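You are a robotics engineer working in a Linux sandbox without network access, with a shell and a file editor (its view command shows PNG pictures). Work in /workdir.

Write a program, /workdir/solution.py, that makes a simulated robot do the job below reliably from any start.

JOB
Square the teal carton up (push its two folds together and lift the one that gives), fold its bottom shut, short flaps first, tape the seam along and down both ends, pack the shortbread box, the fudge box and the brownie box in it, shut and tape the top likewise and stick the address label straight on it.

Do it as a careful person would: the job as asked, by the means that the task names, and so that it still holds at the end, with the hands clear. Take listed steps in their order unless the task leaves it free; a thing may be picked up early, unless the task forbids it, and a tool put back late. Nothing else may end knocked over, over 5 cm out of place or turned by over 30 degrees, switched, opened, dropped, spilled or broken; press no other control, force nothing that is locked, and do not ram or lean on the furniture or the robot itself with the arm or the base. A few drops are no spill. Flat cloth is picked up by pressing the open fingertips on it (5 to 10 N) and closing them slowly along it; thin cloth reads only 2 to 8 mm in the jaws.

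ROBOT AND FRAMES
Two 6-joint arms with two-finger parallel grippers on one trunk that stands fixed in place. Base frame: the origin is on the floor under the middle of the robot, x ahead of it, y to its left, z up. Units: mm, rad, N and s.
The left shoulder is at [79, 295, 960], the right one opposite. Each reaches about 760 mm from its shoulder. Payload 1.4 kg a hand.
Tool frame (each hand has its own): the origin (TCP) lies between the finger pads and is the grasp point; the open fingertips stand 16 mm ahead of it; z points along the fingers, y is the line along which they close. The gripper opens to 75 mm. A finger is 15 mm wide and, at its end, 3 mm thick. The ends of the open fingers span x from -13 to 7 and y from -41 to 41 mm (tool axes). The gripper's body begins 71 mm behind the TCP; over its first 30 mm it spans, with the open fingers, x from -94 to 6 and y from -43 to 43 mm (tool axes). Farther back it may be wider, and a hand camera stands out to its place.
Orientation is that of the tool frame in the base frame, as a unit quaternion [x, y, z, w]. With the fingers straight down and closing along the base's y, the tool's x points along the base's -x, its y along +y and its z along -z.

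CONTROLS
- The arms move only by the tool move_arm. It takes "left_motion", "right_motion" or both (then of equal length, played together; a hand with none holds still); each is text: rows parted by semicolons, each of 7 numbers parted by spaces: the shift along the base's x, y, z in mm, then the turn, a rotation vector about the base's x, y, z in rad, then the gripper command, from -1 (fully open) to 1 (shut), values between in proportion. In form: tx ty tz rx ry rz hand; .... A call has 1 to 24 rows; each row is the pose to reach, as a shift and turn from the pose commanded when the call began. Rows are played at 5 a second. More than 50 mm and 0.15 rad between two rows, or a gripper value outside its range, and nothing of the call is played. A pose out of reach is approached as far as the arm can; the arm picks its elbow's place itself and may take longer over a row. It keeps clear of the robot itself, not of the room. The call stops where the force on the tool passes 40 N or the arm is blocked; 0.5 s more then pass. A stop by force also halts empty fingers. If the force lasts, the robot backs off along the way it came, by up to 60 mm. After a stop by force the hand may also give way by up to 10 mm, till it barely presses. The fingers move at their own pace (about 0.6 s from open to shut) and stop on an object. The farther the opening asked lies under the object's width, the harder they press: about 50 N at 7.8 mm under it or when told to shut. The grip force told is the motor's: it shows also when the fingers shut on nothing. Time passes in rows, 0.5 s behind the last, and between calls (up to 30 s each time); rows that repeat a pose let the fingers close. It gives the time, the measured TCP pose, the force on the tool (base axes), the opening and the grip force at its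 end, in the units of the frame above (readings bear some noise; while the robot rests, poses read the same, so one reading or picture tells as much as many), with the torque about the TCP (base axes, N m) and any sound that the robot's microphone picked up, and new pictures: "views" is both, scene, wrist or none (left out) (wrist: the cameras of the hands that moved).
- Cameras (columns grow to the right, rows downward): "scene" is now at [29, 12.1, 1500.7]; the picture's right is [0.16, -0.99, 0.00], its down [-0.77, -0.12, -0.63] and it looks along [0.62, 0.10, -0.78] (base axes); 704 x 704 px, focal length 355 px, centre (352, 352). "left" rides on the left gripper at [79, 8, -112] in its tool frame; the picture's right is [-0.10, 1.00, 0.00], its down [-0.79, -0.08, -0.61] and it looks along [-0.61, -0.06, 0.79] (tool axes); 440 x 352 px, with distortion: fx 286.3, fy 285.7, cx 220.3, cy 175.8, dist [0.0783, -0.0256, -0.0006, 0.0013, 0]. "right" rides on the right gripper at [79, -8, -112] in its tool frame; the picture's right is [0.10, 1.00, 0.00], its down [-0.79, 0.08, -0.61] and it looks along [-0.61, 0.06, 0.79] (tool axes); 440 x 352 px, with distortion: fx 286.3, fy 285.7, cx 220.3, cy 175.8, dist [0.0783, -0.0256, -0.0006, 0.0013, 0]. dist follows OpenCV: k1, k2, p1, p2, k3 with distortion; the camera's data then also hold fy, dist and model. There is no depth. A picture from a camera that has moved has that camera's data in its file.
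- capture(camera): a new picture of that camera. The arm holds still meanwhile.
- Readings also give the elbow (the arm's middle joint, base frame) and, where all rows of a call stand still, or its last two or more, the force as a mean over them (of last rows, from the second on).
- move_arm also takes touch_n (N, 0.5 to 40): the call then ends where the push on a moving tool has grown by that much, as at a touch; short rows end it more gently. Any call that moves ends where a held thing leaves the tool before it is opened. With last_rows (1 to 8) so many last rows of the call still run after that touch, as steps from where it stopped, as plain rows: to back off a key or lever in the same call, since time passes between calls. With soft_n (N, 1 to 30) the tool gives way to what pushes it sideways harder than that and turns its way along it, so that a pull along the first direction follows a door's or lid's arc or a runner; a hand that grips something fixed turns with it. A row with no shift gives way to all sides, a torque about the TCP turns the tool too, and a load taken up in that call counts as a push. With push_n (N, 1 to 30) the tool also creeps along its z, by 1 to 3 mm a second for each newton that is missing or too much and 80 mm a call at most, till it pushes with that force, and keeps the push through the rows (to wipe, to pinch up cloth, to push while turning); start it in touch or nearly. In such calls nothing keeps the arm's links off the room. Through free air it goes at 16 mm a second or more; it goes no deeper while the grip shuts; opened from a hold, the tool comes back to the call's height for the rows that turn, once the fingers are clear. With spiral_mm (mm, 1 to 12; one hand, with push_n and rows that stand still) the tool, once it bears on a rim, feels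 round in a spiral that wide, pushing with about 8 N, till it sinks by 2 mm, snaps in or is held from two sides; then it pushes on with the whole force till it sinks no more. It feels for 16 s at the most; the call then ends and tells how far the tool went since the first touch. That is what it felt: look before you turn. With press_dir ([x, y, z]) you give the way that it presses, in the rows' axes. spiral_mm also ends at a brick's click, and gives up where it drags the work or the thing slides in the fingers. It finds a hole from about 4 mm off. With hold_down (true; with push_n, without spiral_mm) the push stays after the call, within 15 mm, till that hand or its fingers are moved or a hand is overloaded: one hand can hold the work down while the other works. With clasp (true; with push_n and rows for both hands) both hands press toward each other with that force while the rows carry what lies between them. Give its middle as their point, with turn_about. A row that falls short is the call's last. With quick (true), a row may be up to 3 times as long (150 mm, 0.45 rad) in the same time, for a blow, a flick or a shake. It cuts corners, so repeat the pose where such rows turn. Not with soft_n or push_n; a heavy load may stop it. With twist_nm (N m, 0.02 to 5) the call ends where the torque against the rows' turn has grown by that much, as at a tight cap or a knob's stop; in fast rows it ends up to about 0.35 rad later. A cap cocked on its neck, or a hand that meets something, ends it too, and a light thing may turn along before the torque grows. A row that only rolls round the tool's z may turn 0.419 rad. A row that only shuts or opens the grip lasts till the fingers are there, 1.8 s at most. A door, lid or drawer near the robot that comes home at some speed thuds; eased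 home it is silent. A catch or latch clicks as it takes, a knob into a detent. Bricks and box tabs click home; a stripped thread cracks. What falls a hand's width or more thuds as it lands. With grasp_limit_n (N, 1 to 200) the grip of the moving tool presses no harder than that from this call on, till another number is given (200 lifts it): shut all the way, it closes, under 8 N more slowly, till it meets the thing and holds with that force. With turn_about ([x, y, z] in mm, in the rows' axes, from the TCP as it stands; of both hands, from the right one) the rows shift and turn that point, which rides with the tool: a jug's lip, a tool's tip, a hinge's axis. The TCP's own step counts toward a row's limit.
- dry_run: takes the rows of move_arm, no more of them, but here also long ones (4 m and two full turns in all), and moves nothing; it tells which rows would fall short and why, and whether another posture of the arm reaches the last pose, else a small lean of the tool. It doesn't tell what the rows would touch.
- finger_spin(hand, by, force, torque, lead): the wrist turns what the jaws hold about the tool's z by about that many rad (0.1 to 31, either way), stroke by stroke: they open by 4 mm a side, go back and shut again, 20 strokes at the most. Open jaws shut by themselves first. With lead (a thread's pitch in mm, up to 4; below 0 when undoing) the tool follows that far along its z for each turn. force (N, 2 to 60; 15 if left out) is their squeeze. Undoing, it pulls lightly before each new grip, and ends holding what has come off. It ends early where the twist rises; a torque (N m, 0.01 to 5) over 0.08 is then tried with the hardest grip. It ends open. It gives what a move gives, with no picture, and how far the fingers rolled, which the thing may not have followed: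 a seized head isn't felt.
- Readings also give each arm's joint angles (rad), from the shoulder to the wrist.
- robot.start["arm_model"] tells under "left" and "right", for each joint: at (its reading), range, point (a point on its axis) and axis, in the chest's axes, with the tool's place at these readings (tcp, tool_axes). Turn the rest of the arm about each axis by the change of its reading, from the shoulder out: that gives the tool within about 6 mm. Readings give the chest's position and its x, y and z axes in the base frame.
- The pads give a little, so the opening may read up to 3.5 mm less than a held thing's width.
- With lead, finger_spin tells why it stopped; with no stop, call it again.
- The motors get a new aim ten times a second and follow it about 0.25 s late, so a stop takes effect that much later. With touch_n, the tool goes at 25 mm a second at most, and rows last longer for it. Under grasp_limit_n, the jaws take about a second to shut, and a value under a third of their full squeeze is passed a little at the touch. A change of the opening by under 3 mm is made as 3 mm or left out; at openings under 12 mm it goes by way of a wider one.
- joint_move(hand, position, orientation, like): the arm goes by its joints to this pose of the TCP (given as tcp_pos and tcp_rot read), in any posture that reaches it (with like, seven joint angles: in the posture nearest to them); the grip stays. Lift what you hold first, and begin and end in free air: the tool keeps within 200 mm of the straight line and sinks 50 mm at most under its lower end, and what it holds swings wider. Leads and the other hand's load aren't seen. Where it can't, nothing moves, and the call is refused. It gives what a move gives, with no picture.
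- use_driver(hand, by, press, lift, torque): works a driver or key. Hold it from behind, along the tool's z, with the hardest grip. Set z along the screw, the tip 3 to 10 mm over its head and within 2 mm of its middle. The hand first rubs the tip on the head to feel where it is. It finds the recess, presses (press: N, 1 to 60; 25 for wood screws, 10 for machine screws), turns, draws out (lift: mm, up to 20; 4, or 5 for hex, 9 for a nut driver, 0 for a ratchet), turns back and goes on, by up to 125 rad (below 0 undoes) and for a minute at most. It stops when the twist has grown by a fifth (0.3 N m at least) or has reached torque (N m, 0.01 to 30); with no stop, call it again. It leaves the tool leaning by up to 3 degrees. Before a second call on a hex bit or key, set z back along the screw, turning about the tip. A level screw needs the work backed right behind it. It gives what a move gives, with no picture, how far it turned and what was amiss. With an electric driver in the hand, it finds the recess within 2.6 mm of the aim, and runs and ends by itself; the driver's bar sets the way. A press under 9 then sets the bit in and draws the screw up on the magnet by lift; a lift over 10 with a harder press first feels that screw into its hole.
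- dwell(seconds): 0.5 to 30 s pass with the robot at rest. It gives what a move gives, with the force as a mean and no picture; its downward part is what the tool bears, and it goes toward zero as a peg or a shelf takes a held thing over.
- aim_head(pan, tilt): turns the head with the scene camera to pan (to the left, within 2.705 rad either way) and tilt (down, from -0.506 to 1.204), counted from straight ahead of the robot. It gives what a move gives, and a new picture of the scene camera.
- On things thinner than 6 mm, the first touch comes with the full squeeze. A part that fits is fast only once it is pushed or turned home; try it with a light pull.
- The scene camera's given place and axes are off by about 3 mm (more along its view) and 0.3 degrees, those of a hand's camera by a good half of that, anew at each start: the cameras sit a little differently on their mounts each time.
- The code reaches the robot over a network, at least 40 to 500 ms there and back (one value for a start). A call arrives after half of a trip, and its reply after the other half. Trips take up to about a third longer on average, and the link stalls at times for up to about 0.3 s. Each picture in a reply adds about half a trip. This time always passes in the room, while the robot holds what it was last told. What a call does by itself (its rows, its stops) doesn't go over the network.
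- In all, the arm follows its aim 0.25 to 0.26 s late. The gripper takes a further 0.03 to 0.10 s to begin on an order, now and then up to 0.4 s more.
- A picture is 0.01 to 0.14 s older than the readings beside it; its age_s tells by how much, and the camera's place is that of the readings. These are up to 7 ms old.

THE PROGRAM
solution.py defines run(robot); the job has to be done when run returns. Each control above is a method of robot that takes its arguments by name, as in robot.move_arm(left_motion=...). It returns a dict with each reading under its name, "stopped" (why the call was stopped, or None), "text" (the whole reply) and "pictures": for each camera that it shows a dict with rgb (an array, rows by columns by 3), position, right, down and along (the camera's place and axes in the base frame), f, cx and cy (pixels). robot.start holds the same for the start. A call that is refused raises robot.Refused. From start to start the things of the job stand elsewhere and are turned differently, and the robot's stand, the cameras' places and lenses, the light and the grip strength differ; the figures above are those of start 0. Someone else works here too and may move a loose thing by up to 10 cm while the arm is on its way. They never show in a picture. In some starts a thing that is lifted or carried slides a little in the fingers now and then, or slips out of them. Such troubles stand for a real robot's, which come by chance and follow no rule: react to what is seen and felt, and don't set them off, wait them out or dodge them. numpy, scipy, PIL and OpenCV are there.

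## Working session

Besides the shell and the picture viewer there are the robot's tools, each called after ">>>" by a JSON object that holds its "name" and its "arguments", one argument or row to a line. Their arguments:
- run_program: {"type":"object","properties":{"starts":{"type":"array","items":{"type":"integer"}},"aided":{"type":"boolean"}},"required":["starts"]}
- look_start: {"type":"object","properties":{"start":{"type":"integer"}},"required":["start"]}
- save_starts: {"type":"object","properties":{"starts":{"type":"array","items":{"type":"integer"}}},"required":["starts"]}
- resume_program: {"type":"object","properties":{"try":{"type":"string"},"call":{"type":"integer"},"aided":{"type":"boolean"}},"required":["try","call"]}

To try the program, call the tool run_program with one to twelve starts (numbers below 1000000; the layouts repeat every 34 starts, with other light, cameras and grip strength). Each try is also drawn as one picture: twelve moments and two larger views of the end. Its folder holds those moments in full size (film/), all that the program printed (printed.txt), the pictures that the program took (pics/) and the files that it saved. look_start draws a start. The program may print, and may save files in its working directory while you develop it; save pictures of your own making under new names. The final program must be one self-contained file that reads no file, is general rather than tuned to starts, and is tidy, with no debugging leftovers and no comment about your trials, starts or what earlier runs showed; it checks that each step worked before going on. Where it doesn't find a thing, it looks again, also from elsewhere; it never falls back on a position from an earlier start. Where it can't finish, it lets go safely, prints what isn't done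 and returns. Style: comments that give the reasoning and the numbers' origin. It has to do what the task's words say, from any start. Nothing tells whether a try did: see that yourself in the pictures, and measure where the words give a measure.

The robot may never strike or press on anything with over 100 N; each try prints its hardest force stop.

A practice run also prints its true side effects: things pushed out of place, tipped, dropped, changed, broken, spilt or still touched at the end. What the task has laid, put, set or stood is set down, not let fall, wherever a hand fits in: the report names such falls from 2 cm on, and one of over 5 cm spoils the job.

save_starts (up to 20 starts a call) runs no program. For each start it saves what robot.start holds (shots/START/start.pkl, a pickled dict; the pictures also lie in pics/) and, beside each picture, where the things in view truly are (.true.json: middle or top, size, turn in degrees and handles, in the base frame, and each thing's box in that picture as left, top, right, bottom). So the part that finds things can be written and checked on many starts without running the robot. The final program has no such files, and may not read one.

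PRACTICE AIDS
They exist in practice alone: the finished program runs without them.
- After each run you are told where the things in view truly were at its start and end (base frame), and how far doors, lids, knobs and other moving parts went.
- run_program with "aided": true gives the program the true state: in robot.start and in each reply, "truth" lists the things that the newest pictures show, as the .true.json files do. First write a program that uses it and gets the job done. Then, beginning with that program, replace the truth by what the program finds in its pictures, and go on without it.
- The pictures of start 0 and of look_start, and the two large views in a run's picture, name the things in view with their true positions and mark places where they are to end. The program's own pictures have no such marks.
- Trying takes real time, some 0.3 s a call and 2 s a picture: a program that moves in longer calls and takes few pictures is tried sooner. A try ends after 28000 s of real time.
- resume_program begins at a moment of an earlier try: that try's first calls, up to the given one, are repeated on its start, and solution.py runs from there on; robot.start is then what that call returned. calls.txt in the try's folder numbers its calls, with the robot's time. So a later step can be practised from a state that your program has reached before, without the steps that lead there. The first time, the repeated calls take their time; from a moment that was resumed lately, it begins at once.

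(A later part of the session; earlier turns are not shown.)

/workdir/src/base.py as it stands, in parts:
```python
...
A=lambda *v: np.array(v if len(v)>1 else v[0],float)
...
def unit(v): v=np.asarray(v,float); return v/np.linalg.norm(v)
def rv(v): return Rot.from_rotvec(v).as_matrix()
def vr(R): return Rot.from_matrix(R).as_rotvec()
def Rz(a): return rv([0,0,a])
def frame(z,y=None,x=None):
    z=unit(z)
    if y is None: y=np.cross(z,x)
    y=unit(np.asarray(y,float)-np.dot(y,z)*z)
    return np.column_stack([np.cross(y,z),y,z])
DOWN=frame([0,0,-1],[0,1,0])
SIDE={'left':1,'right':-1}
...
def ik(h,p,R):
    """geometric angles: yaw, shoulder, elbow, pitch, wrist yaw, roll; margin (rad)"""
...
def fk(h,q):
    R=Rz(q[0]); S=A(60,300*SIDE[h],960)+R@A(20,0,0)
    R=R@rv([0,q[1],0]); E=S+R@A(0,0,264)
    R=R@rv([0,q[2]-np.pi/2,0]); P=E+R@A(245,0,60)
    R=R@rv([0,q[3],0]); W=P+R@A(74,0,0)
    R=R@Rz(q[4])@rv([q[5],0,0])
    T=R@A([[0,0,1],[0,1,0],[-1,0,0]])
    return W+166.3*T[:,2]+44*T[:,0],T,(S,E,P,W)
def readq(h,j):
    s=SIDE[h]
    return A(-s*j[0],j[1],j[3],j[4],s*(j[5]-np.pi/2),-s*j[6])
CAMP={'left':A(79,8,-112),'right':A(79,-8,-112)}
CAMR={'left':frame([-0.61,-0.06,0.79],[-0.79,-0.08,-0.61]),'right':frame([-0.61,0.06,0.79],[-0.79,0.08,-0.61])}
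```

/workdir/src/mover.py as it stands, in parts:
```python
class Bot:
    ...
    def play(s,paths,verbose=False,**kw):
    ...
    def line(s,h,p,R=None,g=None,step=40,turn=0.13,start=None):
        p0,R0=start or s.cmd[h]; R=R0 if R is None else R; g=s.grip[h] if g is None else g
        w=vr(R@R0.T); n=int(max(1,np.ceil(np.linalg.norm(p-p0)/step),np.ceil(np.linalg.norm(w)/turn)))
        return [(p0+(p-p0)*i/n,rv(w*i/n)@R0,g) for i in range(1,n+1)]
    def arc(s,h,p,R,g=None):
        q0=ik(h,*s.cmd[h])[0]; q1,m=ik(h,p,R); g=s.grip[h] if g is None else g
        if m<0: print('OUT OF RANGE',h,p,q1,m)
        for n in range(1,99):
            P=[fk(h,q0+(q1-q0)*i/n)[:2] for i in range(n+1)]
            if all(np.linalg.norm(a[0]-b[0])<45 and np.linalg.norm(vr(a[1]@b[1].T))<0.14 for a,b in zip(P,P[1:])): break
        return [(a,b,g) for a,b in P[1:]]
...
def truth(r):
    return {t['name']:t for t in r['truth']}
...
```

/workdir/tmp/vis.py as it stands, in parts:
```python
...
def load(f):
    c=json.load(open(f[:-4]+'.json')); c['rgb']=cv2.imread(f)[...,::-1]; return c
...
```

>>> {"name": "run_program", "arguments": {
  "starts": [6],
  "aided": true
}}

```text
start 6: the program ran to its end; ended at 37 s after 35 calls; force stops 0; side effects: none; picture: runs/008_start6/film.png
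truly, at the start (base frame, mm): shortbread box middle [370.0, 70.0, 759.0], turned -90.0 degrees; teal carton inside top [430.0, -155.0, 818.0], turned -90.0 degrees; fudge box middle [468.0, 151.0, 756.0], turned 145.0 degrees; brownie box middle [660.0, -120.0, 758.0], turned -90.0 degrees; address label middle [593.0, 95.0, 815.0], turned -90.0 degrees; swirl lollipop middle [448.0, 368.0, 779.0], turned -90.0 degrees; teal carton left bottom flap middle [390.0, -125.0, 748.0], turned to 0.0 degrees (shut 90.0, open 0.0); teal carton front bottom flap middle [386.0, -155.0, 742.0], turned to 0.0 degrees (shut 90.0, open 0.0); peppermint stick middle [401.0, 308.0, 772.0], turned 0.0 degrees; swirl lollipop middle [448.0, 308.0, 779.0], turned -90.0 degrees; teal carton back bottom flap middle [386.0, -305.0, 751.0], turned to 0.0 degrees (shut 90.0, open 0.0); teal carton left wall middle [475.0, -125.0, 748.0], turned to 2.0 degrees (shut 90.0, open 0.0); teal carton back wall middle [475.0, -305.0, 751.0], turned to 178.0 degrees (shut 90.0, open 0.0); gingerbread roof middle [555.0, 374.0, 792.0], turned 0.0 degrees; gingerbread roof middle [555.0, 330.0, 792.0], turned 0.0 degrees; biscuit holder middle [510.0, 308.0, 755.0], turned -90.0 degrees
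truly, at the end (base frame, mm): shortbread box middle [370.0, 70.0, 759.0], turned -90.0 degrees; teal carton inside top [430.0, -155.0, 818.0], turned -90.0 degrees; fudge box middle [468.0, 151.0, 756.0], turned 145.0 degrees; brownie box middle [660.0, -120.0, 758.0], turned -90.0 degrees; address label middle [593.0, 95.0, 815.0], turned -90.0 degrees; teal carton left wall middle [475.0, -125.0, 748.0], turned to 2.0 degrees (shut 90.0, open 0.0); teal carton left bottom flap middle [390.0, -125.0, 748.0], turned to 0.0 degrees (shut 90.0, open 0.0); teal carton left top flap middle [560.0, -125.0, 748.0], turned to 0.0 degrees (shut 90.0, open 0.0); teal carton front bottom flap middle [386.0, -155.0, 742.0], turned to 0.0 degrees (shut 90.0, open 0.0); teal carton front top flap middle [564.0, -155.0, 742.0], turned to 0.0 degrees (shut 90.0, open 0.0); label feeder middle [631.0, 95.0, 777.0], turned -90.0 degrees; teal carton back wall middle [475.0, -305.0, 751.0], turned to 178.0 degrees (shut 90.0, open 0.0); teal carton back bottom flap middle [386.0, -305.0, 751.0], turned to 0.0 degrees (shut 90.0, open 0.0); teal carton back top flap middle [564.0, -305.0, 751.0], turned to 0.0 degrees (shut 90.0, open 0.0); red tape gun middle [504.0, -528.0, 769.0], turned 5.0 degrees; carton leaflet middle [789.0, -180.0, 873.0], turned -90.0 degrees
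truly, parts that move: teal carton left bottom flap turns from 90 (shut) to 0 (open) degrees: 0 at the start, 0 to 0 on the way, 0 at the end; teal carton front bottom flap turns from 90 (shut) to 0 (open) degrees: 0 at the start, 0 to 0 on the way, 0 at the end; teal carton back bottom flap turns from 90 (shut) to 0 (open) degrees: 0 at the start, 0 to 0 on the way, 0 at the end; teal carton left wall turns from 90 (shut) to 0 (open) degrees: 2 at the start, 2 to 2 on the way, 2 at the end; teal carton back wall turns from 90 (shut) to 0 (open) degrees: 178 at the start, 178 to 178 on the way, 178 at the end; teal carton left top flap turns from 90 (shut) to 0 (open) degrees: 0 at the start, 0 to 0 on the way, 0 at the end; teal carton front top flap turns from 90 (shut) to 0 (open) degrees: 0 at the start, 0 to 0 on the way, 0 at the end; teal carton back top flap turns from 90 (shut) to 0 (open) degrees: 0 at the start, 0 to 0 on the way, 0 at the end
6, -3.0] w 0.0
##  t=12.5 bbf=0 btf=0 bw=178 fbf=0 ftf=0 lbf=0 ltf=0 lw=2 red tape gun [504.0, -528.0, 769.0] yaw 5.0 tilt 0
 left t=14.2 [473.1 -37.7 773.8] err [1.4 0.4 6.6] [-0.75 -0.76 -0.26] F [-3.5, 3.2, 2.4] w 0.0
 right t=14.2 [ 464.7 -408.4  789.3] err [-2.8  -1.38 -5.65] [ 0.29  0.26 -0.06] F [-0.9, -0.4, -2.7] w 0.0
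## 10 t=14.2 bbf=0 btf=0 bw=178 fbf=0 ftf=0 lbf=0 ltf=0 lw=2 red tape gun [504.0, -528.0, 769.0] yaw 5.0 tilt 0
 left t=15.8 [473.1 -37.9 773.8] err [1.4 0.2 6.6] [-0.75 -0.76 -0.26] F [-3.3, 3.6, 1.7] w 0.0
 right t=15.8 [ 467.5 -403.1  817. ] err [ 0.   -2.85 -3.2 ] [ 0.21 -0.36 -0.05] F [2.1, -2.7, -2.2] w 0.0
## 20 t=15.8 bbf=0 btf=0 bw=178 fbf=0 ftf=0 lbf=0 ltf=0 lw=2 red tape gun [504.0, -528.0, 769.0] yaw 5.0 tilt 0
 left t=17.5 [473.1 -38.  773.8] err [1.4 0.1 6.6] [-0.73 -0.69 -0.4 ] F [-3.6, 3.0, 0.9] w 0.0
 right t=17.5 [ 469.9 -378.2  865.7] err [ 2.4  -3.99  0.38] [ 0.13 -0.81  0.13] F [7.0, -6.1, -2.3] w 0.0
## 40 t=17.5 bbf=0 btf=0 bw=178 fbf=0 ftf=0 lbf=0 ltf=0 lw=2 red tape gun [504.0, -528.0, 769.0] yaw 5.0 tilt 0
 left t=19.2 [473.  -37.9 773.7] err [1.3 0.2 6.5] [-0.73 -0.69 -0.4 ] F [-2.4, 2.8, 0.7] w 0.0
 right t=19.2 [ 468.8 -337.1  899. ] err [ 1.3 -2.8  0.2] [0.46 0.03 0.16] F [5.8, -4.8, -1.3] w 0.0
## 60 t=19.2 bbf=0 btf=0 bw=178 fbf=0 ftf=0 lbf=0 ltf=0 lw=2 red tape gun [504.0, -528.0, 769.0] yaw 5.0 tilt 0
 left t=20.9 [473.  -38.  773.7] err [1.3 0.1 6.5] [-0.73 -0.69 -0.4 ] F [-2.6, 2.8, 1.0] w 0.0
 right t=20.9 [ 469.6 -287.6  917.5] err [ 2.1  -2.25  0.88] [0.33 0.18 0.18] F [3.8, -3.0, -0.8] w 0.0
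## 80 t=20.9 bbf=0 btf=0 bw=178 fbf=0 ftf=0 lbf=0 ltf=0 lw=2 red tape gun [504.0, -528.0, 769.0] yaw 5.0 tilt 0
 left t=22.5 [473.  -38.1 773.6] err [1.3 0.  6.4] [-0.73 -0.69 -0.4 ] F [-2.9, 2.3, 1.6] w 0.0
 right t=22.5 [ 468.9 -262.1  919.8] err [ 1.4 -2.8  0.9] [0.24 0.29 0.19] F [4.0, -2.8, 0.2] w 0.0
## 90 t=22.5 bbf=0 btf=0 bw=178 fbf=0 ftf=0 lbf=0 ltf=0 lw=2 red tape gun [504.0, -528.0, 769.0] yaw 5.0 tilt 0
 left t=24.2 [473.  -38.2 773.6] err [ 1.3 -0.1  6.4] [-0.73 -0.69 -0.4 ] F [-2.8, 1.6, 1.5] w 0.0
 right t=24.2 [ 468.9 -223.   914.5] err [ 1.4  -2.52  0.71] [0.11 0.26 0.26] F [4.9, -1.6, 0.4] w 0.0
## 105 t=24.2 bbf=0 btf=0 bw=178 fbf=0 ftf=0 lbf=0 ltf=0 lw=2
## released t=26.6 bbf=0 btf=0 bw=178 fbf=0 ftf=0 lbf=0 ltf=0 lw=2 red tape gun [504.0, -528.0, 769.0] yaw 5.0 tilt 0
## released t=26.6 bbf=0 btf=0 bw=178 fbf=0 ftf=0 lbf=0 ltf=0 lw=2 red tape gun [504.0, -528.0, 769.0] yaw 5.0 tilt 0
```

```bash
cd /workdir; grep -v -E "^(left_|right_|chest|head)" runs/008_start6/printed.txt | head -40 | cut -c1-400
```

```text
##  t=3.4 bbf=0 btf=0 bw=178 fbf=0 ftf=0 lbf=0 ltf=0 lw=2 red tape gun [504.0, -528.0, 769.0] yaw 5.0 tilt 0
None
every row is in reach
left hand would fall short: row 1 (row 1: the arm is stretched; short by 744.0 mm and 0.0 rad; no clear posture reaches the last pose from here)
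 left t=4.6 [473.1 -24.6 772.4] err [4.33 0.91 6.13] [ 0.17 -1.1   0.17] F [-1.7, 0.9, 4.2] w 0.0
 right t=4.6 [ 467.4 -433.9  827.1] err [ 0.76 -0.11  6.67] [-0.58 -0.12 -0.2 ] F [0.2, 0.3, 1.7] w 0.0
STOP stopped in row 2 (left hand): the force on the tool changed by as much as was asked; the commanded pose now lies on the row's line, as far along as the tool got
clock: 5.6
left joints allow a turn about the tool's z of: [2.967, -1.222]
stopped in row 2 (left hand): the force on the tool changed by as much as was asked; the commanded pose now lies on the row's line, as far along as the tool got
 left t=5.6 [471.7 -23.1 766.2] err [0. 0. 0.] [0. 0. 0.] F [2.6, -0.1, -1.2] w 0.0
 right t=5.6 [ 467.6 -433.6  827.3] err [0.96 0.19 6.87] [-0.61 -0.16 -0.09] F [-1.1, -0.2, 0.6] w 0.0
left hand would fall short: row 1 (row 1: the arm is stretched; short by 743.0 mm and 0.0 rad; no clear posture reaches the last pose from here)
 left t=6.5 [471.6 -23.1 766.3] err [-0.1  0.   0.1] [0. 0. 0.] F [0.8, 0.1, -1.0] w 0.0
 right t=6.5 [ 467.6 -433.6  827.2] err [0.96 0.19 6.77] [-0.61 -0.16 -0.09] F [-0.4, 0.0, 0.0] w 0.0
 left t=7.4 [471.6 -23.1 766.3] err [-0.1  0.   0.1] [0. 0. 0.] F [1.6, -0.2, -1.5] w 0.0
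 right t=7.4 [ 469.5 -434.7  777.5] err [ 2.86 -0.91 12.07] [-1.06 -0.76 -0.06] F [-2.5, 2.0, 3.1] w 0.0
STOP stopped in row 4 (right hand): the force on the tool changed by as much as was asked; the commanded pose now lies on the row's line, as far along as the tool got
clock: 8.7
right joints allow a turn about the tool's z of: [2.443, -1.745]
stopped in row 4 (right hand): the force on the tool changed by as much as was asked; the commanded pose now lies on the row's line, as far along as the tool got
 left t=8.7 [471.8 -22.8 766.1] err [ 0.1  0.3 -0.1] [-0.01 -0.07  0.14] F [-0.1, -0.2, -0.4] w 0.0
 right t=8.7 [ 467.5 -434.3  767.9] err [0. 0. 0.] [0. 0. 0.] F [0.6, -1.6, -1.0] w 0.0
right hand would fall short: row 1 (row 1: the arm is stretched; short by 747.0 mm and 0.0 rad; no clear posture reaches the last pose from here)
 left t=9.6 [471.8 -22.8 766.1] err [ 0.1  0.3 -0.1] [-0.01 -0.07  0.14] F [-0.1, 0.3, -0.1] w 0.0
 right t=9.6 [ 467.5 -434.3  767.9] err [0. 0. 0.] [0. 0. 0.] F [1.6, -0.2, -1.0] w 0.0
##  t=9.6 bbf=0 btf=0 bw=178 fbf=0 ftf=0 lbf=0 ltf=0 lw=2 red tape gun [504.0, -528.0, 769.0] yaw 5.0 tilt 0
 left t=11.0 [473.1 -37.5 773.7] err [1.4 0.6 6.5] [-0.75 -0.76 -0.26] F [-3.9, 3.6, 1.4] w 0.0
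 right t=11.0 [ 466.5 -421.5  767.2] err [-1.  -2.2 -1.7] [ 0.42  0.12 -0.09] F [4.7, -6.2, -2.5] w 0.0
##  t=11.0 bbf=0 btf=0 bw=178 fbf=0 ftf=0 lbf=0 ltf=0 lw=2 red tape gun [504.0, -528.0, 769.0] yaw 5.0 tilt 0
 left t=12.5 [473.1 -37.6 773.8] err [1.4 0.5 6.6] [-0.75 -0.76 -0.26] F [-3.9, 2.6, 1.6] w 0.0
 right t=12.5 [ 466.3 -410.6  767.2] err [-1.2 -1.3 -1.7] [0.74 0.19 0.03] F [4.3, -6.6, -3.0] w 0.0
##  t=12.5 bbf=0 btf=0 bw=178 fbf=0 ftf=0 lbf=0 ltf=0 lw=2 red tape gun [504.0, -528.0, 769.0] yaw 5.0 tilt 0
 left t=14.2 [473.1 -37.7 773.8] err [1.4 0.4 6.6] [-0.75 -0.76 -0.26] F [-3.5, 3.2, 2.4] w 0.0
 right t=14.2 [ 464.7 -408.4  789.3] err [-2.8  -1.38 -5.65] [ 0.29  0.26 -0.06] F [-0.9, -0.4, -2.7] w 0.0
## 10 t=14.2 bbf=0 btf=0 bw=178 fbf=0 ftf=0 lbf=0 ltf=0 lw=2 red tape gun [504.0, -528.0, 769.0] yaw 5.0 tilt 0
 left t=15.8 [473.1 -37.9 773.8] err [1.4 0.2 6.6] [-0.75 -0.76 -0.26] F [-3.3, 3.6, 1.7] w 0.0
 right t=15.8 [ 467.5 -403.1  817. ] err [ 0.   -2.85 -3.2 ] [ 0.21 -0.36 -0.05] F [2.1, -2.7, -2.2] w 0.0
## 20 t=15.8 bbf=0 btf=0 bw=178 fbf=0 ftf=0 lbf=0 ltf=0 lw=2 red tape gun [504.0, -528.0, 769.0] yaw 5.0 tilt 0
 left t=17.5 [473.1 -38.  773.8] err [1.4 0.1 6.6] [-0.73 -0.69 -0.4 ] F [-3.6, 3.0, 0.9] w 0.0
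```

```bash
cd /workdir; cat > src/e4.py <<'E'
def run(robot):
    b=Bot(robot); log=[]; rng=np.random.default_rng(1)
    park={'left':A(330,480,1000),'right':A(330,-520,1000)}
    b.play({h:b.arc(h,park[h],rv([0,-0.3,0])@DOWN,g=1) for h in SIDE})
    r=robot.capture(camera='scene'); T=truth(r); print(T['teal carton'])
    C=A(T['teal carton']['centre'])+Rz(np.radians(T['teal carton']['yaw']))@A(75,0,0)
    for h in SIDE:
        n=0
        while n<14:
            al=unit(A(rng.uniform(-0.3,0.9),rng.uniform(-0.9,0.9),-1)); d=rng.uniform(300,400)
            Cm=rv(al*rng.uniform(0,6.28))@frame(al,[0.3,0.9,0.1]); R=Cm@CAMR[h].T; p=C-al*d-R@CAMP[h]+Cm[:,1]*60
            q,m=ik(h,p,R)
            if m<0.15 or p[2]<870 or p[0]>620 or p[0]<200: continue
            path=b.arc(h,p,R)
            if min(a[2] for a,_,_ in path)<850 or len(path)>23: continue
            n+=1
            r=b.play({h:path},views='wrist')
            log.append((h,[x[:2] for x in path],dict(r)))
            for k in range(2):
                p2=p+rng.normal(size=3)*8; R2=rv(rng.normal(size=3)*0.05)@R
                if ik(h,p2,R2)[1]<0.05: continue
                path=[b.cmd[h]+(1,)]+b.line(h,p2,R2)*3
                r=b.play({h:path}); log.append((h,[x[:2] for x in path],dict(r)))
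        b.play({h:b.arc(h,park[h],rv([0,-0.3,0])@DOWN)})
    pickle.dump((T,log),open('cal.pkl','wb'))
E
cat src/base.py src/mover.py src/e4.py > solution.py
```

```text
(no output)
```

>>> {"name": "run_program", "arguments": {
  "starts": [9,14,24],
  "aided": true
}}

```text
start 9: the program ran to its end; ended at 168 s after 88 calls; force stops 0; side effects: none; picture: runs/009_start9/film.png
truly, at the start (base frame, mm): teal carton middle [375.0, -105.0, 742.0], turned -90.0 degrees; shortbread box middle [317.0, 45.0, 759.0], turned 176.0 degrees; teal carton inside top [330.0, -105.0, 818.0], turned -90.0 degrees; fudge box middle [397.0, 161.0, 756.0], turned -13.0 degrees; brownie box middle [560.0, -70.0, 758.0], turned -90.0 degrees; address label middle [493.0, 145.0, 815.0], turned -90.0 degrees; teal carton front bottom flap middle [286.0, -105.0, 742.0], turned to 0.0 degrees (shut 90.0, open 0.0); teal carton back bottom flap middle [286.0, -255.0, 751.0], turned to 0.0 degrees (shut 90.0, open 0.0); teal carton left bottom flap middle [290.0, -75.0, 748.0], turned to 0.0 degrees (shut 90.0, open 0.0); teal carton back wall middle [375.0, -255.0, 751.0], turned to 178.0 degrees (shut 90.0, open 0.0); teal carton left wall middle [375.0, -75.0, 748.0], turned to 2.0 degrees (shut 90.0, open 0.0); swirl lollipop middle [348.0, 358.0, 779.0], turned -90.0 degrees; red-dotted tree biscuit middle [455.0, 292.0, 779.0], turned 0.0 degrees; label feeder middle [531.0, 145.0, 777.0], turned -90.0 degrees; peppermint stick middle [301.0, 358.0, 772.0], turned 0.0 degrees; green-dotted tree biscuit middle [455.0, 336.0, 783.0], turned 0.0 degrees
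truly, at the end (base frame, mm): teal carton middle [375.0, -105.0, 742.0], turned -90.0 degrees; shortbread box middle [317.0, 45.0, 759.0], turned 176.0 degrees; teal carton inside top [330.0, -105.0, 818.0], turned -90.0 degrees; fudge box middle [397.0, 161.0, 756.0], turned -13.0 degrees; brownie box middle [560.0, -70.0, 758.0], turned -90.0 degrees; address label middle [493.0, 145.0, 815.0], turned -90.0 degrees; swirl lollipop middle [348.0, 418.0, 779.0], turned -90.0 degrees; swirl lollipop middle [348.0, 358.0, 779.0], turned -90.0 degrees; gingerbread roof middle [455.0, 424.0, 792.0], turned 0.0 degrees; red tape gun middle [404.0, -478.0, 769.0], turned 5.0 degrees; peppermint stick middle [301.0, 358.0, 772.0], turned 0.0 degrees; gingerbread roof middle [455.0, 380.0, 792.0], turned 0.0 degrees; biscuit holder middle [410.0, 358.0, 755.0], turned -90.0 degrees; green-dotted tree biscuit middle [455.0, 336.0, 783.0], turned 0.0 degrees; grooved board middle [430.0, 630.0, 748.0], turned -90.0 degrees; red-dotted tree biscuit middle [455.0, 292.0, 779.0], turned 0.0 degrees
truly, parts that move: teal carton front bottom flap turns from 90 (shut) to 0 (open) degrees: 0 at the start, 0 to 0 on the way, 0 at the end; teal carton back bottom flap turns from 90 (shut) to 0 (open) degrees: 0 at the start, 0 to 0 on the way, 0 at the end; teal carton left bottom flap turns from 90 (shut) to 0 (open) degrees: 0 at the start, 0 to 0 on the way, 0 at the end; teal carton back wall turns from 90 (shut) to 0 (open) degrees: 178 at the start, 178 to 178 on the way, 178 at the end; teal carton left wall turns from 90 (shut) to 0 (open) degrees: 2 at the start, 2 to 2 on the way, 2 at the end; teal carton left top flap turns from 90 (shut) to 0 (open) degrees: 0 at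 the start, 0 to 0 on the way, 0 at the end; teal carton front top flap turns from 90 (shut) to 0 (open) degrees: 0 at the start, 0 to 0 on the way, 0 at the end; teal carton back top flap turns from 90 (shut) to 0 (open) degrees: 0 at the start, 0 to 0 on the way, 0 at the end
{'name': 'teal carton', 'centre': [375.0, -105.0, 742.0], 'size': [210.0, 101.0, 4.0], 'yaw': -90.0, 'tilt': 0, 'foot_top_z': [740.0, 743.0]}

start 14: the program ran to its end; ended at 193 s after 88 calls; force stops 0; side effects: none; picture: runs/009_start14/film.png
truly, at the start (base frame, mm): teal carton middle [425.0, -155.0, 742.0], turned -90.0 degrees; shortbread box middle [320.0, 70.0, 759.0], turned -90.0 degrees; teal carton inside top [380.0, -155.0, 818.0], turned -90.0 degrees; fudge box middle [416.0, 29.0, 756.0], turned 28.0 degrees; brownie box middle [610.0, -120.0, 758.0], turned -90.0 degrees; address label middle [543.0, 95.0, 815.0], turned -90.0 degrees; swirl lollipop middle [398.0, 368.0, 779.0], turned -90.0 degrees; peppermint stick middle [351.0, 308.0, 772.0], turned 0.0 degrees; swirl lollipop middle [398.0, 308.0, 779.0], turned -90.0 degrees; teal carton front bottom flap middle [336.0, -155.0, 742.0], turned to 0.0 degrees (shut 90.0, open 0.0); teal carton left bottom flap middle [340.0, -125.0, 748.0], turned to 0.0 degrees (shut 90.0, open 0.0); teal carton back bottom flap middle [336.0, -305.0, 751.0], turned to 0.0 degrees (shut 90.0, open 0.0); teal carton left wall middle [425.0, -125.0, 748.0], turned to 2.0 degrees (shut 90.0, open 0.0); teal carton back wall middle [425.0, -305.0, 751.0], turned to 178.0 degrees (shut 90.0, open 0.0); gingerbread roof middle [505.0, 374.0, 792.0], turned 0.0 degrees; gingerbread roof middle [505.0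, 330.0, 792.0], turned 0.0 degrees
truly, at the end (base frame, mm): teal carton middle [425.0, -155.0, 742.0], turned -90.0 degrees; shortbread box middle [320.0, 70.0, 759.0], turned -90.0 degrees; teal carton inside top [380.0, -155.0, 818.0], turned -90.0 degrees; fudge box middle [416.0, 29.0, 756.0], turned 28.0 degrees; brownie box middle [610.0, -120.0, 758.0], turned -90.0 degrees; address label middle [543.0, 95.0, 815.0], turned -90.0 degrees; swirl lollipop middle [398.0, 368.0, 779.0], turned -90.0 degrees; red tape gun middle [454.0, -528.0, 769.0], turned 5.0 degrees; swirl lollipop middle [398.0, 308.0, 779.0], turned -90.0 degrees; gingerbread roof middle [505.0, 374.0, 792.0], turned 0.0 degrees; peppermint stick middle [351.0, 308.0, 772.0], turned 0.0 degrees; teal carton right bottom flap middle [340.0, -335.0, 744.0], turned to -0.0 degrees (shut 90.0, open 0.0); grooved board middle [480.0, 580.0, 748.0], turned -90.0 degrees; gingerbread roof middle [505.0, 330.0, 792.0], turned 0.0 degrees; teal carton back bottom flap middle [336.0, -305.0, 751.0], turned to 0.0 degrees (shut 90.0, open 0.0); teal carton right wall middle [425.0, -335.0, 744.0], turned to 2.0 degrees (shut 90.0, open 0.0)
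truly, parts that move: teal carton front bottom flap turns from 90 (shut) to 0 (open) degrees: 0 at the start, 0 to 0 on the way, 0 at the end; teal carton left bottom flap turns from 90 (shut) to 0 (open) degrees: 0 at the start, 0 to 0 on the way, 0 at the end; teal carton back bottom flap turns from 90 (shut) to 0 (open) degrees: 0 at the start, 0 to 0 on the way, 0 at the end; teal carton left wall turns from 90 (shut) to 0 (open) degrees: 2 at the start, 2 to 2 on the way, 2 at the end; teal carton back wall turns from 90 (shut) to 0 (open) degrees: 178 at the start, 178 to 178 on the way, 178 at the end; teal carton left top flap turns from 90 (shut) to 0 (open) degrees: 0 at the start, 0 to 0 on the way, 0 at the end; teal carton front top flap turns from 90 (shut) to 0 (open) degrees: 0 at the start, 0 to 0 on the way, 0 at the end; teal carton back top flap turns from 90 (shut) to 0 (open) degrees: 0 at the start, 0 to 0 on the way, 0 at the end
{'name': 'teal carton', 'centre': [425.0, -155.0, 742.0], 'size': [210.0, 101.0, 4.0], 'yaw': -90.0, 'tilt': 0, 'foot_top_z': [740.0, 743.0]}

start 24: the program ran to its end; ended at 172 s after 88 calls; force stops 0; side effects: none; picture: runs/009_start24/film.png
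truly, at the start (base frame, mm): teal carton middle [475.0, -55.0, 742.0], turned -90.0 degrees; shortbread box middle [335.0, 226.0, 759.0], turned 105.0 degrees; teal carton inside top [430.0, -55.0, 818.0], turned -90.0 degrees; fudge box middle [483.0, 241.0, 756.0], turned 157.0 degrees; brownie box middle [641.0, -105.0, 758.0], turned -86.0 degrees; address label middle [593.0, 195.0, 815.0], turned -90.0 degrees; teal carton back bottom flap middle [386.0, -205.0, 751.0], turned to 0.0 degrees (shut 90.0, open 0.0); teal carton front bottom flap middle [386.0, -55.0, 742.0], turned to 0.0 degrees (shut 90.0, open 0.0); teal carton left bottom flap middle [390.0, -25.0, 748.0], turned to 0.0 degrees (shut 90.0, open 0.0); teal carton back wall middle [475.0, -205.0, 751.0], turned to 178.0 degrees (shut 90.0, open 0.0); swirl lollipop middle [448.0, 408.0, 779.0], turned -90.0 degrees; peppermint stick middle [401.0, 408.0, 772.0], turned 0.0 degrees; teal carton left wall middle [475.0, -25.0, 748.0], turned to 2.0 degrees (shut 90.0, open 0.0); teal carton back top flap middle [564.0, -205.0, 751.0], turned to 0.0 degrees (shut 90.0, open 0.0); green-dotted tree biscuit middle [555.0, 386.0, 783.0], turned 0.0 degrees; label feeder middle [631.0, 195.0, 777.0], turned -90.0 degrees
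truly, at the end (base frame, mm): teal carton middle [475.0, -55.0, 742.0], turned -90.0 degrees; shortbread box middle [335.0, 226.0, 759.0], turned 105.0 degrees; teal carton inside top [430.0, -55.0, 818.0], turned -90.0 degrees; fudge box middle [483.0, 241.0, 756.0], turned 157.0 degrees; brownie box middle [641.0, -105.0, 758.0], turned -86.0 degrees; address label middle [593.0, 195.0, 815.0], turned -90.0 degrees; swirl lollipop middle [448.0, 468.0, 779.0], turned -90.0 degrees; swirl lollipop middle [448.0, 408.0, 779.0], turned -90.0 degrees; peppermint stick middle [401.0, 408.0, 772.0], turned 0.0 degrees; gingerbread roof middle [555.0, 474.0, 792.0], turned 0.0 degrees; gingerbread roof middle [555.0, 430.0, 792.0], turned 0.0 degrees; biscuit holder middle [510.0, 408.0, 755.0], turned -90.0 degrees; red tape gun middle [504.0, -428.0, 769.0], turned 5.0 degrees; green-dotted tree biscuit middle [555.0, 386.0, 783.0], turned 0.0 degrees; red-dotted tree biscuit middle [555.0, 342.0, 779.0], turned 0.0 degrees; grooved board middle [530.0, 680.0, 748.0], turned -90.0 degrees
truly, parts that move: teal carton back bottom flap turns from 90 (shut) to 0 (open) degrees: 0 at the start, 0 to 0 on the way, 0 at the end; teal carton front bottom flap turns from 90 (shut) to 0 (open) degrees: 0 at the start, 0 to 0 on the way, 0 at the end; teal carton left bottom flap turns from 90 (shut) to 0 (open) degrees: 0 at the start, 0 to 0 on the way, 0 at the end; teal carton back wall turns from 90 (shut) to 0 (open) degrees: 178 at the start, 178 to 178 on the way, 178 at the end; teal carton left wall turns from 90 (shut) to 0 (open) degrees: 2 at the start, 2 to 2 on the way, 2 at the end; teal carton back top flap turns from 90 (shut) to 0 (open) degrees: 0 at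 the start, 0 to 0 on the way, 0 at the end; teal carton left top flap turns from 90 (shut) to 0 (open) degrees: 0 at the start, 0 to 0 on the way, 0 at the end; teal carton front top flap turns from 90 (shut) to 0 (open) degrees: 0 at the start, 0 to 0 on the way, 0 at the end
{'name': 'teal carton', 'centre': [475.0, -55.0, 742.0], 'size': [210.0, 101.0, 4.0], 'yaw': -90.0, 'tilt': 0, 'foot_top_z': [740.0, 743.0]}
```

```bash
cd /workdir; ls runs runs/009*/
```

```text
runs:
002_start1
004_start19
005_start19
006_start6
007_start6
008_start6
009_start14
009_start24
009_start9

runs/009_start14/:
cal.pkl
calls.txt
film
film.png
pics
printed.txt
solution.py

runs/009_start24/:
cal.pkl
calls.txt
film
film.png
pics
printed.txt
solution.py

runs/009_start9/:
cal.pkl
calls.txt
film
film.png
pics
printed.txt
solution.py
```

```bash
cd /workdir; cat > tmp/fr.py <<'E'
exec(open('src/base.py').read())
np.set_printoptions(precision=1)
def jac(h,q):
    p,R,_=fk(h,q); J=np.zeros((6,6))
    for i in range(6):
        d=np.zeros(6); d[i]=1e-5; p2,R2,_=fk(h,q+d); J[:3,i]=(p2-p)/1e-5/1000; J[3:,i]=vr(R2@R.T)/1e-5
    return J
for st in (9,14,24):
  T,log=pickle.load(open(f'runs/009_start{st}/cal.pkl','rb'))
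  for h in SIDE:
    E=[];TAU=[];D=[];Q=[];big=[]
    prev=None
    for hh,path,r in log:
        if hh!=h: continue
        qc=ik(h,*path[-1])[0]; qm=ik(h,A(r[h+'_tcp_pos']),Rot.from_quat(r[h+'_tcp_rot']).as_matrix())[0]
        qm=readq(h,r[h+'_joint angles'])
        tau=jac(h,qm).T@np.r_[r[h+'_force'],r[h+'_ft_torque']]
        E.append(qc-qm);TAU.append(tau);D.append(qc-ik(h,*path[0])[0]);Q.append(qm);big.append(bool(r['pictures']))
    E,TAU,D,Q,big=map(np.array,(E,TAU,D,Q,big))
    print(st,h,'kp',np.array([-np.polyfit(E[:,i],TAU[:,i],1)[0] for i in range(6)]))
    for i in range(6):
        m=abs(D[:,i])>0.06
        s=np.sign(D[m,i]); e=E[m,i]*1000
        print('  j',i,'n',m.sum(),'pos %.1f+-%.1f neg %.1f+-%.1f'%(e[s>0].mean(),e[s>0].std(),e[s<0].mean(),e[s<0].std()),'max %.0f'%abs(E[:,i]*1000).max(),end=';')
        if i%2: print()
    if st==9 and h=='left':
        for k in range(24): print(big[k],D[k]*1000,E[k]*1000,Q[k,1:3])
E
python3 tmp/fr.py
```

```text
9 left kp [ 46.3 -10.2 117.3 -49.6  -2.8 -13.1]
  j 0 n 14 pos 4.3+-3.8 neg -1.1+-0.9 max 9;  j 1 n 27 pos 18.4+-7.5 neg -15.2+-5.6 max 32;
  j 2 n 34 pos -0.5+-9.7 neg -14.2+-8.7 max 36;  j 3 n 34 pos 13.2+-7.2 neg -4.7+-6.5 max 32;
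  j 4 n 27 pos 9.0+-1.9 neg -10.0+-4.2 max 18;  j 5 n 22 pos 7.9+-2.8 neg -5.5+-3.1 max 12;
True [-1838.    311.7    83.   -472.3   790.5   190. ] [  0.5  26.1 -13.8 -11.1  11.    8.2] [0.4 1.7]
False [-16.3  17.8 -11.3  23.5   4.6  -0.3] [ -1.8  16.9 -11.1   0.4   8.6   2.8] [0.4 1.7]
False [ 19.2   9.6 -68.3  78.9 -53.3 -81.5] [  6.4  16.4 -16.4  11.3  -8.7  -9.7] [0.5 1.6]
True [  616.6     0.5   -76.1   103.1 -1070.9 -1268.3] [  8.1 -18.   -5.6  11.2 -18.    0.5] [0.5 1.6]
False [ -1.9  20.1 -58.2  80.7  24.2   9.9] [  6.2   2.1 -19.8  25.9   3.2   9.3] [0.5 1.5]
False [ 16.    9.   87.5 -94.1 -50.   84.9] [ 6.3  9.1 -2.4 -0.2 -6.8 12.2] [0.5 1.6]
True [ -82.3 -119.1  416.6 -645.7   92.  -737.4] [ -1.5 -16.8  10.5  -6.1   7.6  -1.7] [0.4 2.1]
False [  5.9   5.9 -45.9  58.1 -23.5  38.1] [  2.4 -12.9 -12.4  16.1  -7.9   6.4] [0.4 2. ]
False [ -25.9   37.7 -109.3  118.6   55.1  121.7] [ -5.4  14.8 -20.7  12.6   9.2   6.1] [0.4 1.9]
True [-187.3  431.6 -922.8  771.9  328.8 -292.5] [ -0.5  20.3 -27.2  17.4   5.3  -3.6] [0.9 0.8]
False [  17.2 -151.8  302.2 -211.   -65.   -42.3] [  4.7 -12.5  -8.    1.5  -7.7  -5.8] [0.8 1.1]
False [ -12.9  104.1 -216.3  145.    25.    27.4] [ -3.2  24.7 -18.3  17.5   1.4   9.6] [0.9 0.9]
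True [  85.7 -109.   239.9 -183.6 -120.8 -141.5] [  3.4 -16.8   2.5  -4.9  -8.8  -7.7] [0.7 1.2]
False [ -36.5  -67.3  161.3 -159.    97.5  -78.5] [ -5.2 -14.1  -3.2  -1.9   6.7  -5.2] [0.7 1.4]
False [  36.3   90.3 -164.2  127.9 -117.1  128. ] [  8.1  15.2 -15.4  10.  -12.4   6.8] [0.7 1.2]
True [ 332.3  215.4  -85.3  121.9 -612.6  548.7] [ -2.1  31.7 -35.8  32.3 -10.6  11.2] [1.  1.1]
False [ -1.9 -65.4  63.9  32.8  29.3   1.8] [ -2.  -11.7 -17.8  30.1   2.7   4. ] [1.  1.2]
False [ -10.6  155.7 -277.5  176.    -5.9   21.9] [ -7.6  29.  -12.3  15.   -5.2   1.9] [1.1 0.9]
True [-215.8 -215.1  150.3 -161.3  433.9   16.9] [ -1.3 -12.9 -13.4   7.3  10.2   5.1] [0.8 1.1]
False [  7.3 -78.7 106.  -64.3 -50.5  22.2] [  3.   -7.6  -8.4   4.  -12.2  12.3] [0.8 1.2]
False [  5.4  78.4 -83.3  23.6   9.7  19.2] [  6.4  17.8 -19.7  10.7  -4.5  10.5] [0.8 1.1]
True [-109.4 -212.4  215.2  -91.   149.9 -311.1] [-0.7 -8.8  1.1  3.1  9.3 -4.2] [0.5 1.4]
False [ 16.5 -66.  108.4 -77.2 -15.4   8.7] [  5.8 -11.8   6.5 -11.1  -2.1   2.5] [0.5 1.5]
False [-19.3  34.    3.2 -69.6 -20.5 -48.5] [ -5.5  18.2   2.7 -12.6  -7.6  -4. ] [0.5 1.5]
9 right kp [ 20.8 -15.3 139.9 -52.   -5.6   2.2]
  j 0 n 24 pos 5.3+-2.4 neg -5.8+-2.9 max 11;  j 1 n 33 pos 11.3+-2.9 neg -10.8+-4.9 max 19;
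  j 2 n 32 pos 6.8+-4.1 neg -10.5+-3.6 max 17;  j 3 n 30 pos 12.8+-3.8 neg -11.2+-3.2 max 20;
  j 4 n 23 pos 10.2+-2.8 neg -11.0+-1.8 max 16;  j 5 n 31 pos 6.4+-2.2 neg -9.1+-3.7 max 14;
14 left kp [-2.5 -3.   4.7 -4.8 -8.3 -2.3]
  j 0 n 14 pos -16.8+-12.2 neg -17.5+-12.7 max 44;  j 1 n 22 pos 4.5+-50.8 neg -29.4+-49.0 max 150;
  j 2 n 29 pos 61.2+-71.9 neg 50.3+-89.2 max 287;  j 3 n 33 pos -52.3+-64.5 neg -76.4+-66.5 max 220;
  j 4 n 21 pos 14.4+-19.1 neg -7.6+-20.7 max 51;  j 5 n 26 pos 9.2+-22.5 neg -24.0+-19.5 max 70;
14 right kp [ 44.3 -14.2 115.3 -55.7  -8.5   2.4]
  j 0 n 18 pos 5.8+-2.6 neg -3.6+-2.4 max 10;  j 1 n 29 pos 13.4+-4.0 neg -11.7+-4.8 max 21;
  j 2 n 27 pos 7.9+-4.2 neg -14.0+-4.6 max 19;  j 3 n 30 pos 12.6+-6.8 neg -10.6+-5.9 max 26;
  j 4 n 18 pos 9.3+-2.4 neg -6.8+-1.7 max 12;  j 5 n 29 pos 7.8+-4.9 neg -8.1+-3.9 max 20;
24 left kp [ 40.   -3.2  93.2 -48.5 -11.8  -2.9]
  j 0 n 11 pos 3.3+-2.0 neg -1.5+-3.2 max 9;  j 1 n 22 pos 16.1+-5.4 neg -18.2+-5.7 max 27;
  j 2 n 29 pos 7.6+-10.3 neg -13.7+-8.5 max 27;  j 3 n 30 pos 12.0+-5.4 neg -10.5+-8.4 max 23;
  j 4 n 21 pos 9.5+-4.0 neg -8.9+-1.6 max 16;  j 5 n 23 pos 10.2+-4.9 neg -7.8+-3.5 max 21;
24 right kp [-6.3 -1.8  8.8 -5.3  0.6 -1.2]
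  j 0 n 13 pos 10.1+-11.6 neg 17.2+-25.1 max 61;  j 1 n 20 pos 8.2+-24.9 neg -14.7+-21.8 max 78;
  j 2 n 25 pos 32.3+-41.1 neg 22.8+-56.3 max 168;  j 3 n 26 pos 5.3+-29.2 neg -31.7+-53.3 max 203;
  j 4 n 25 pos -12.7+-31.5 neg -13.1+-10.5 max 81;  j 5 n 24 pos 0.2+-29.0 neg -19.3+-33.3 max 134;
```

```bash
cd /workdir; cat > tmp/t.py <<'E'
exec(open('src/base.py').read())
for st in (9,14,24):
  T,log=pickle.load(open(f'runs/009_start{st}/cal.pkl','rb'))
  for k,(h,path,r) in enumerate(log):
    L=[l for l in r['text'].split('\n') if not l.startswith(('left_','right_','chest','head','clock','left joints','right joints'))]
    e=A(r[h+'_tcp_pos'])-path[-1][0]
    if L and not (len(L)==1 and L[0].startswith('pict')): print(st,k,h,e,L)
    if st==14 and k<8: print(e)
print(r.keys())
E
python3 tmp/t.py | cut -c1-420 | head -30
```

```text
[-3.96  4.26  2.99]
[-0.47  3.07  0.84]
[-2.2   0.42  4.12]
[-0.54 -0.5   2.47]
[-2.13 -1.67  4.12]
[-0.27 -0.35  0.08]
[ 2.15  2.72 -6.1 ]
[-0.01  3.45 -7.71]
14 14 left [12.56  4.64  5.52] ['left hand out of reach, approached as far as the arm can: row 2 (row 2: the arm would meet the other arm; short by 14.0 mm and 0.087 rad)']
14 20 left [ 8.67  8.21 22.4 ] ["left hand out of reach, approached as far as the arm can: row 2 (row 2: the arm can't take that pose from this posture; short by 12.0 mm and 0.052 rad)"]
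14 40 left [12.1  13.67 25.62] ["left hand out of reach, approached as far as the arm can: row 2 (row 2: the arm would meet the robot's body; short by 7.0 mm and 0.035 rad)"]
24 69 right [  5.23 -10.49   6.14] ["right hand out of reach, approached as far as the arm can: row 12 (row 12: the arm would meet the robot's body; short by 11.0 mm and 0.052 rad)"]
24 71 right [11.78 -3.45  5.79] ["right hand out of reach, approached as far as the arm can: row 2 (row 2: the arm would meet the robot's body; short by 12.0 mm and 0.035 rad)"]
dict_keys(['stopped', 'text', 'clock', 'left_tcp_pos', 'left_tcp_rot', 'left_force', 'left_mean force', 'left_ft_torque', 'left_grip_width', 'left_finger_force', 'left_joint angles', 'left_elbow', 'right_tcp_pos', 'right_tcp_rot', 'right_force', 'right_mean force', 'right_ft_torque', 'right_grip_width', 'right_finger_force', 'right_joint angles', 'right_elbow', "right joints allow a turn about the tool's z of", 'ches
```

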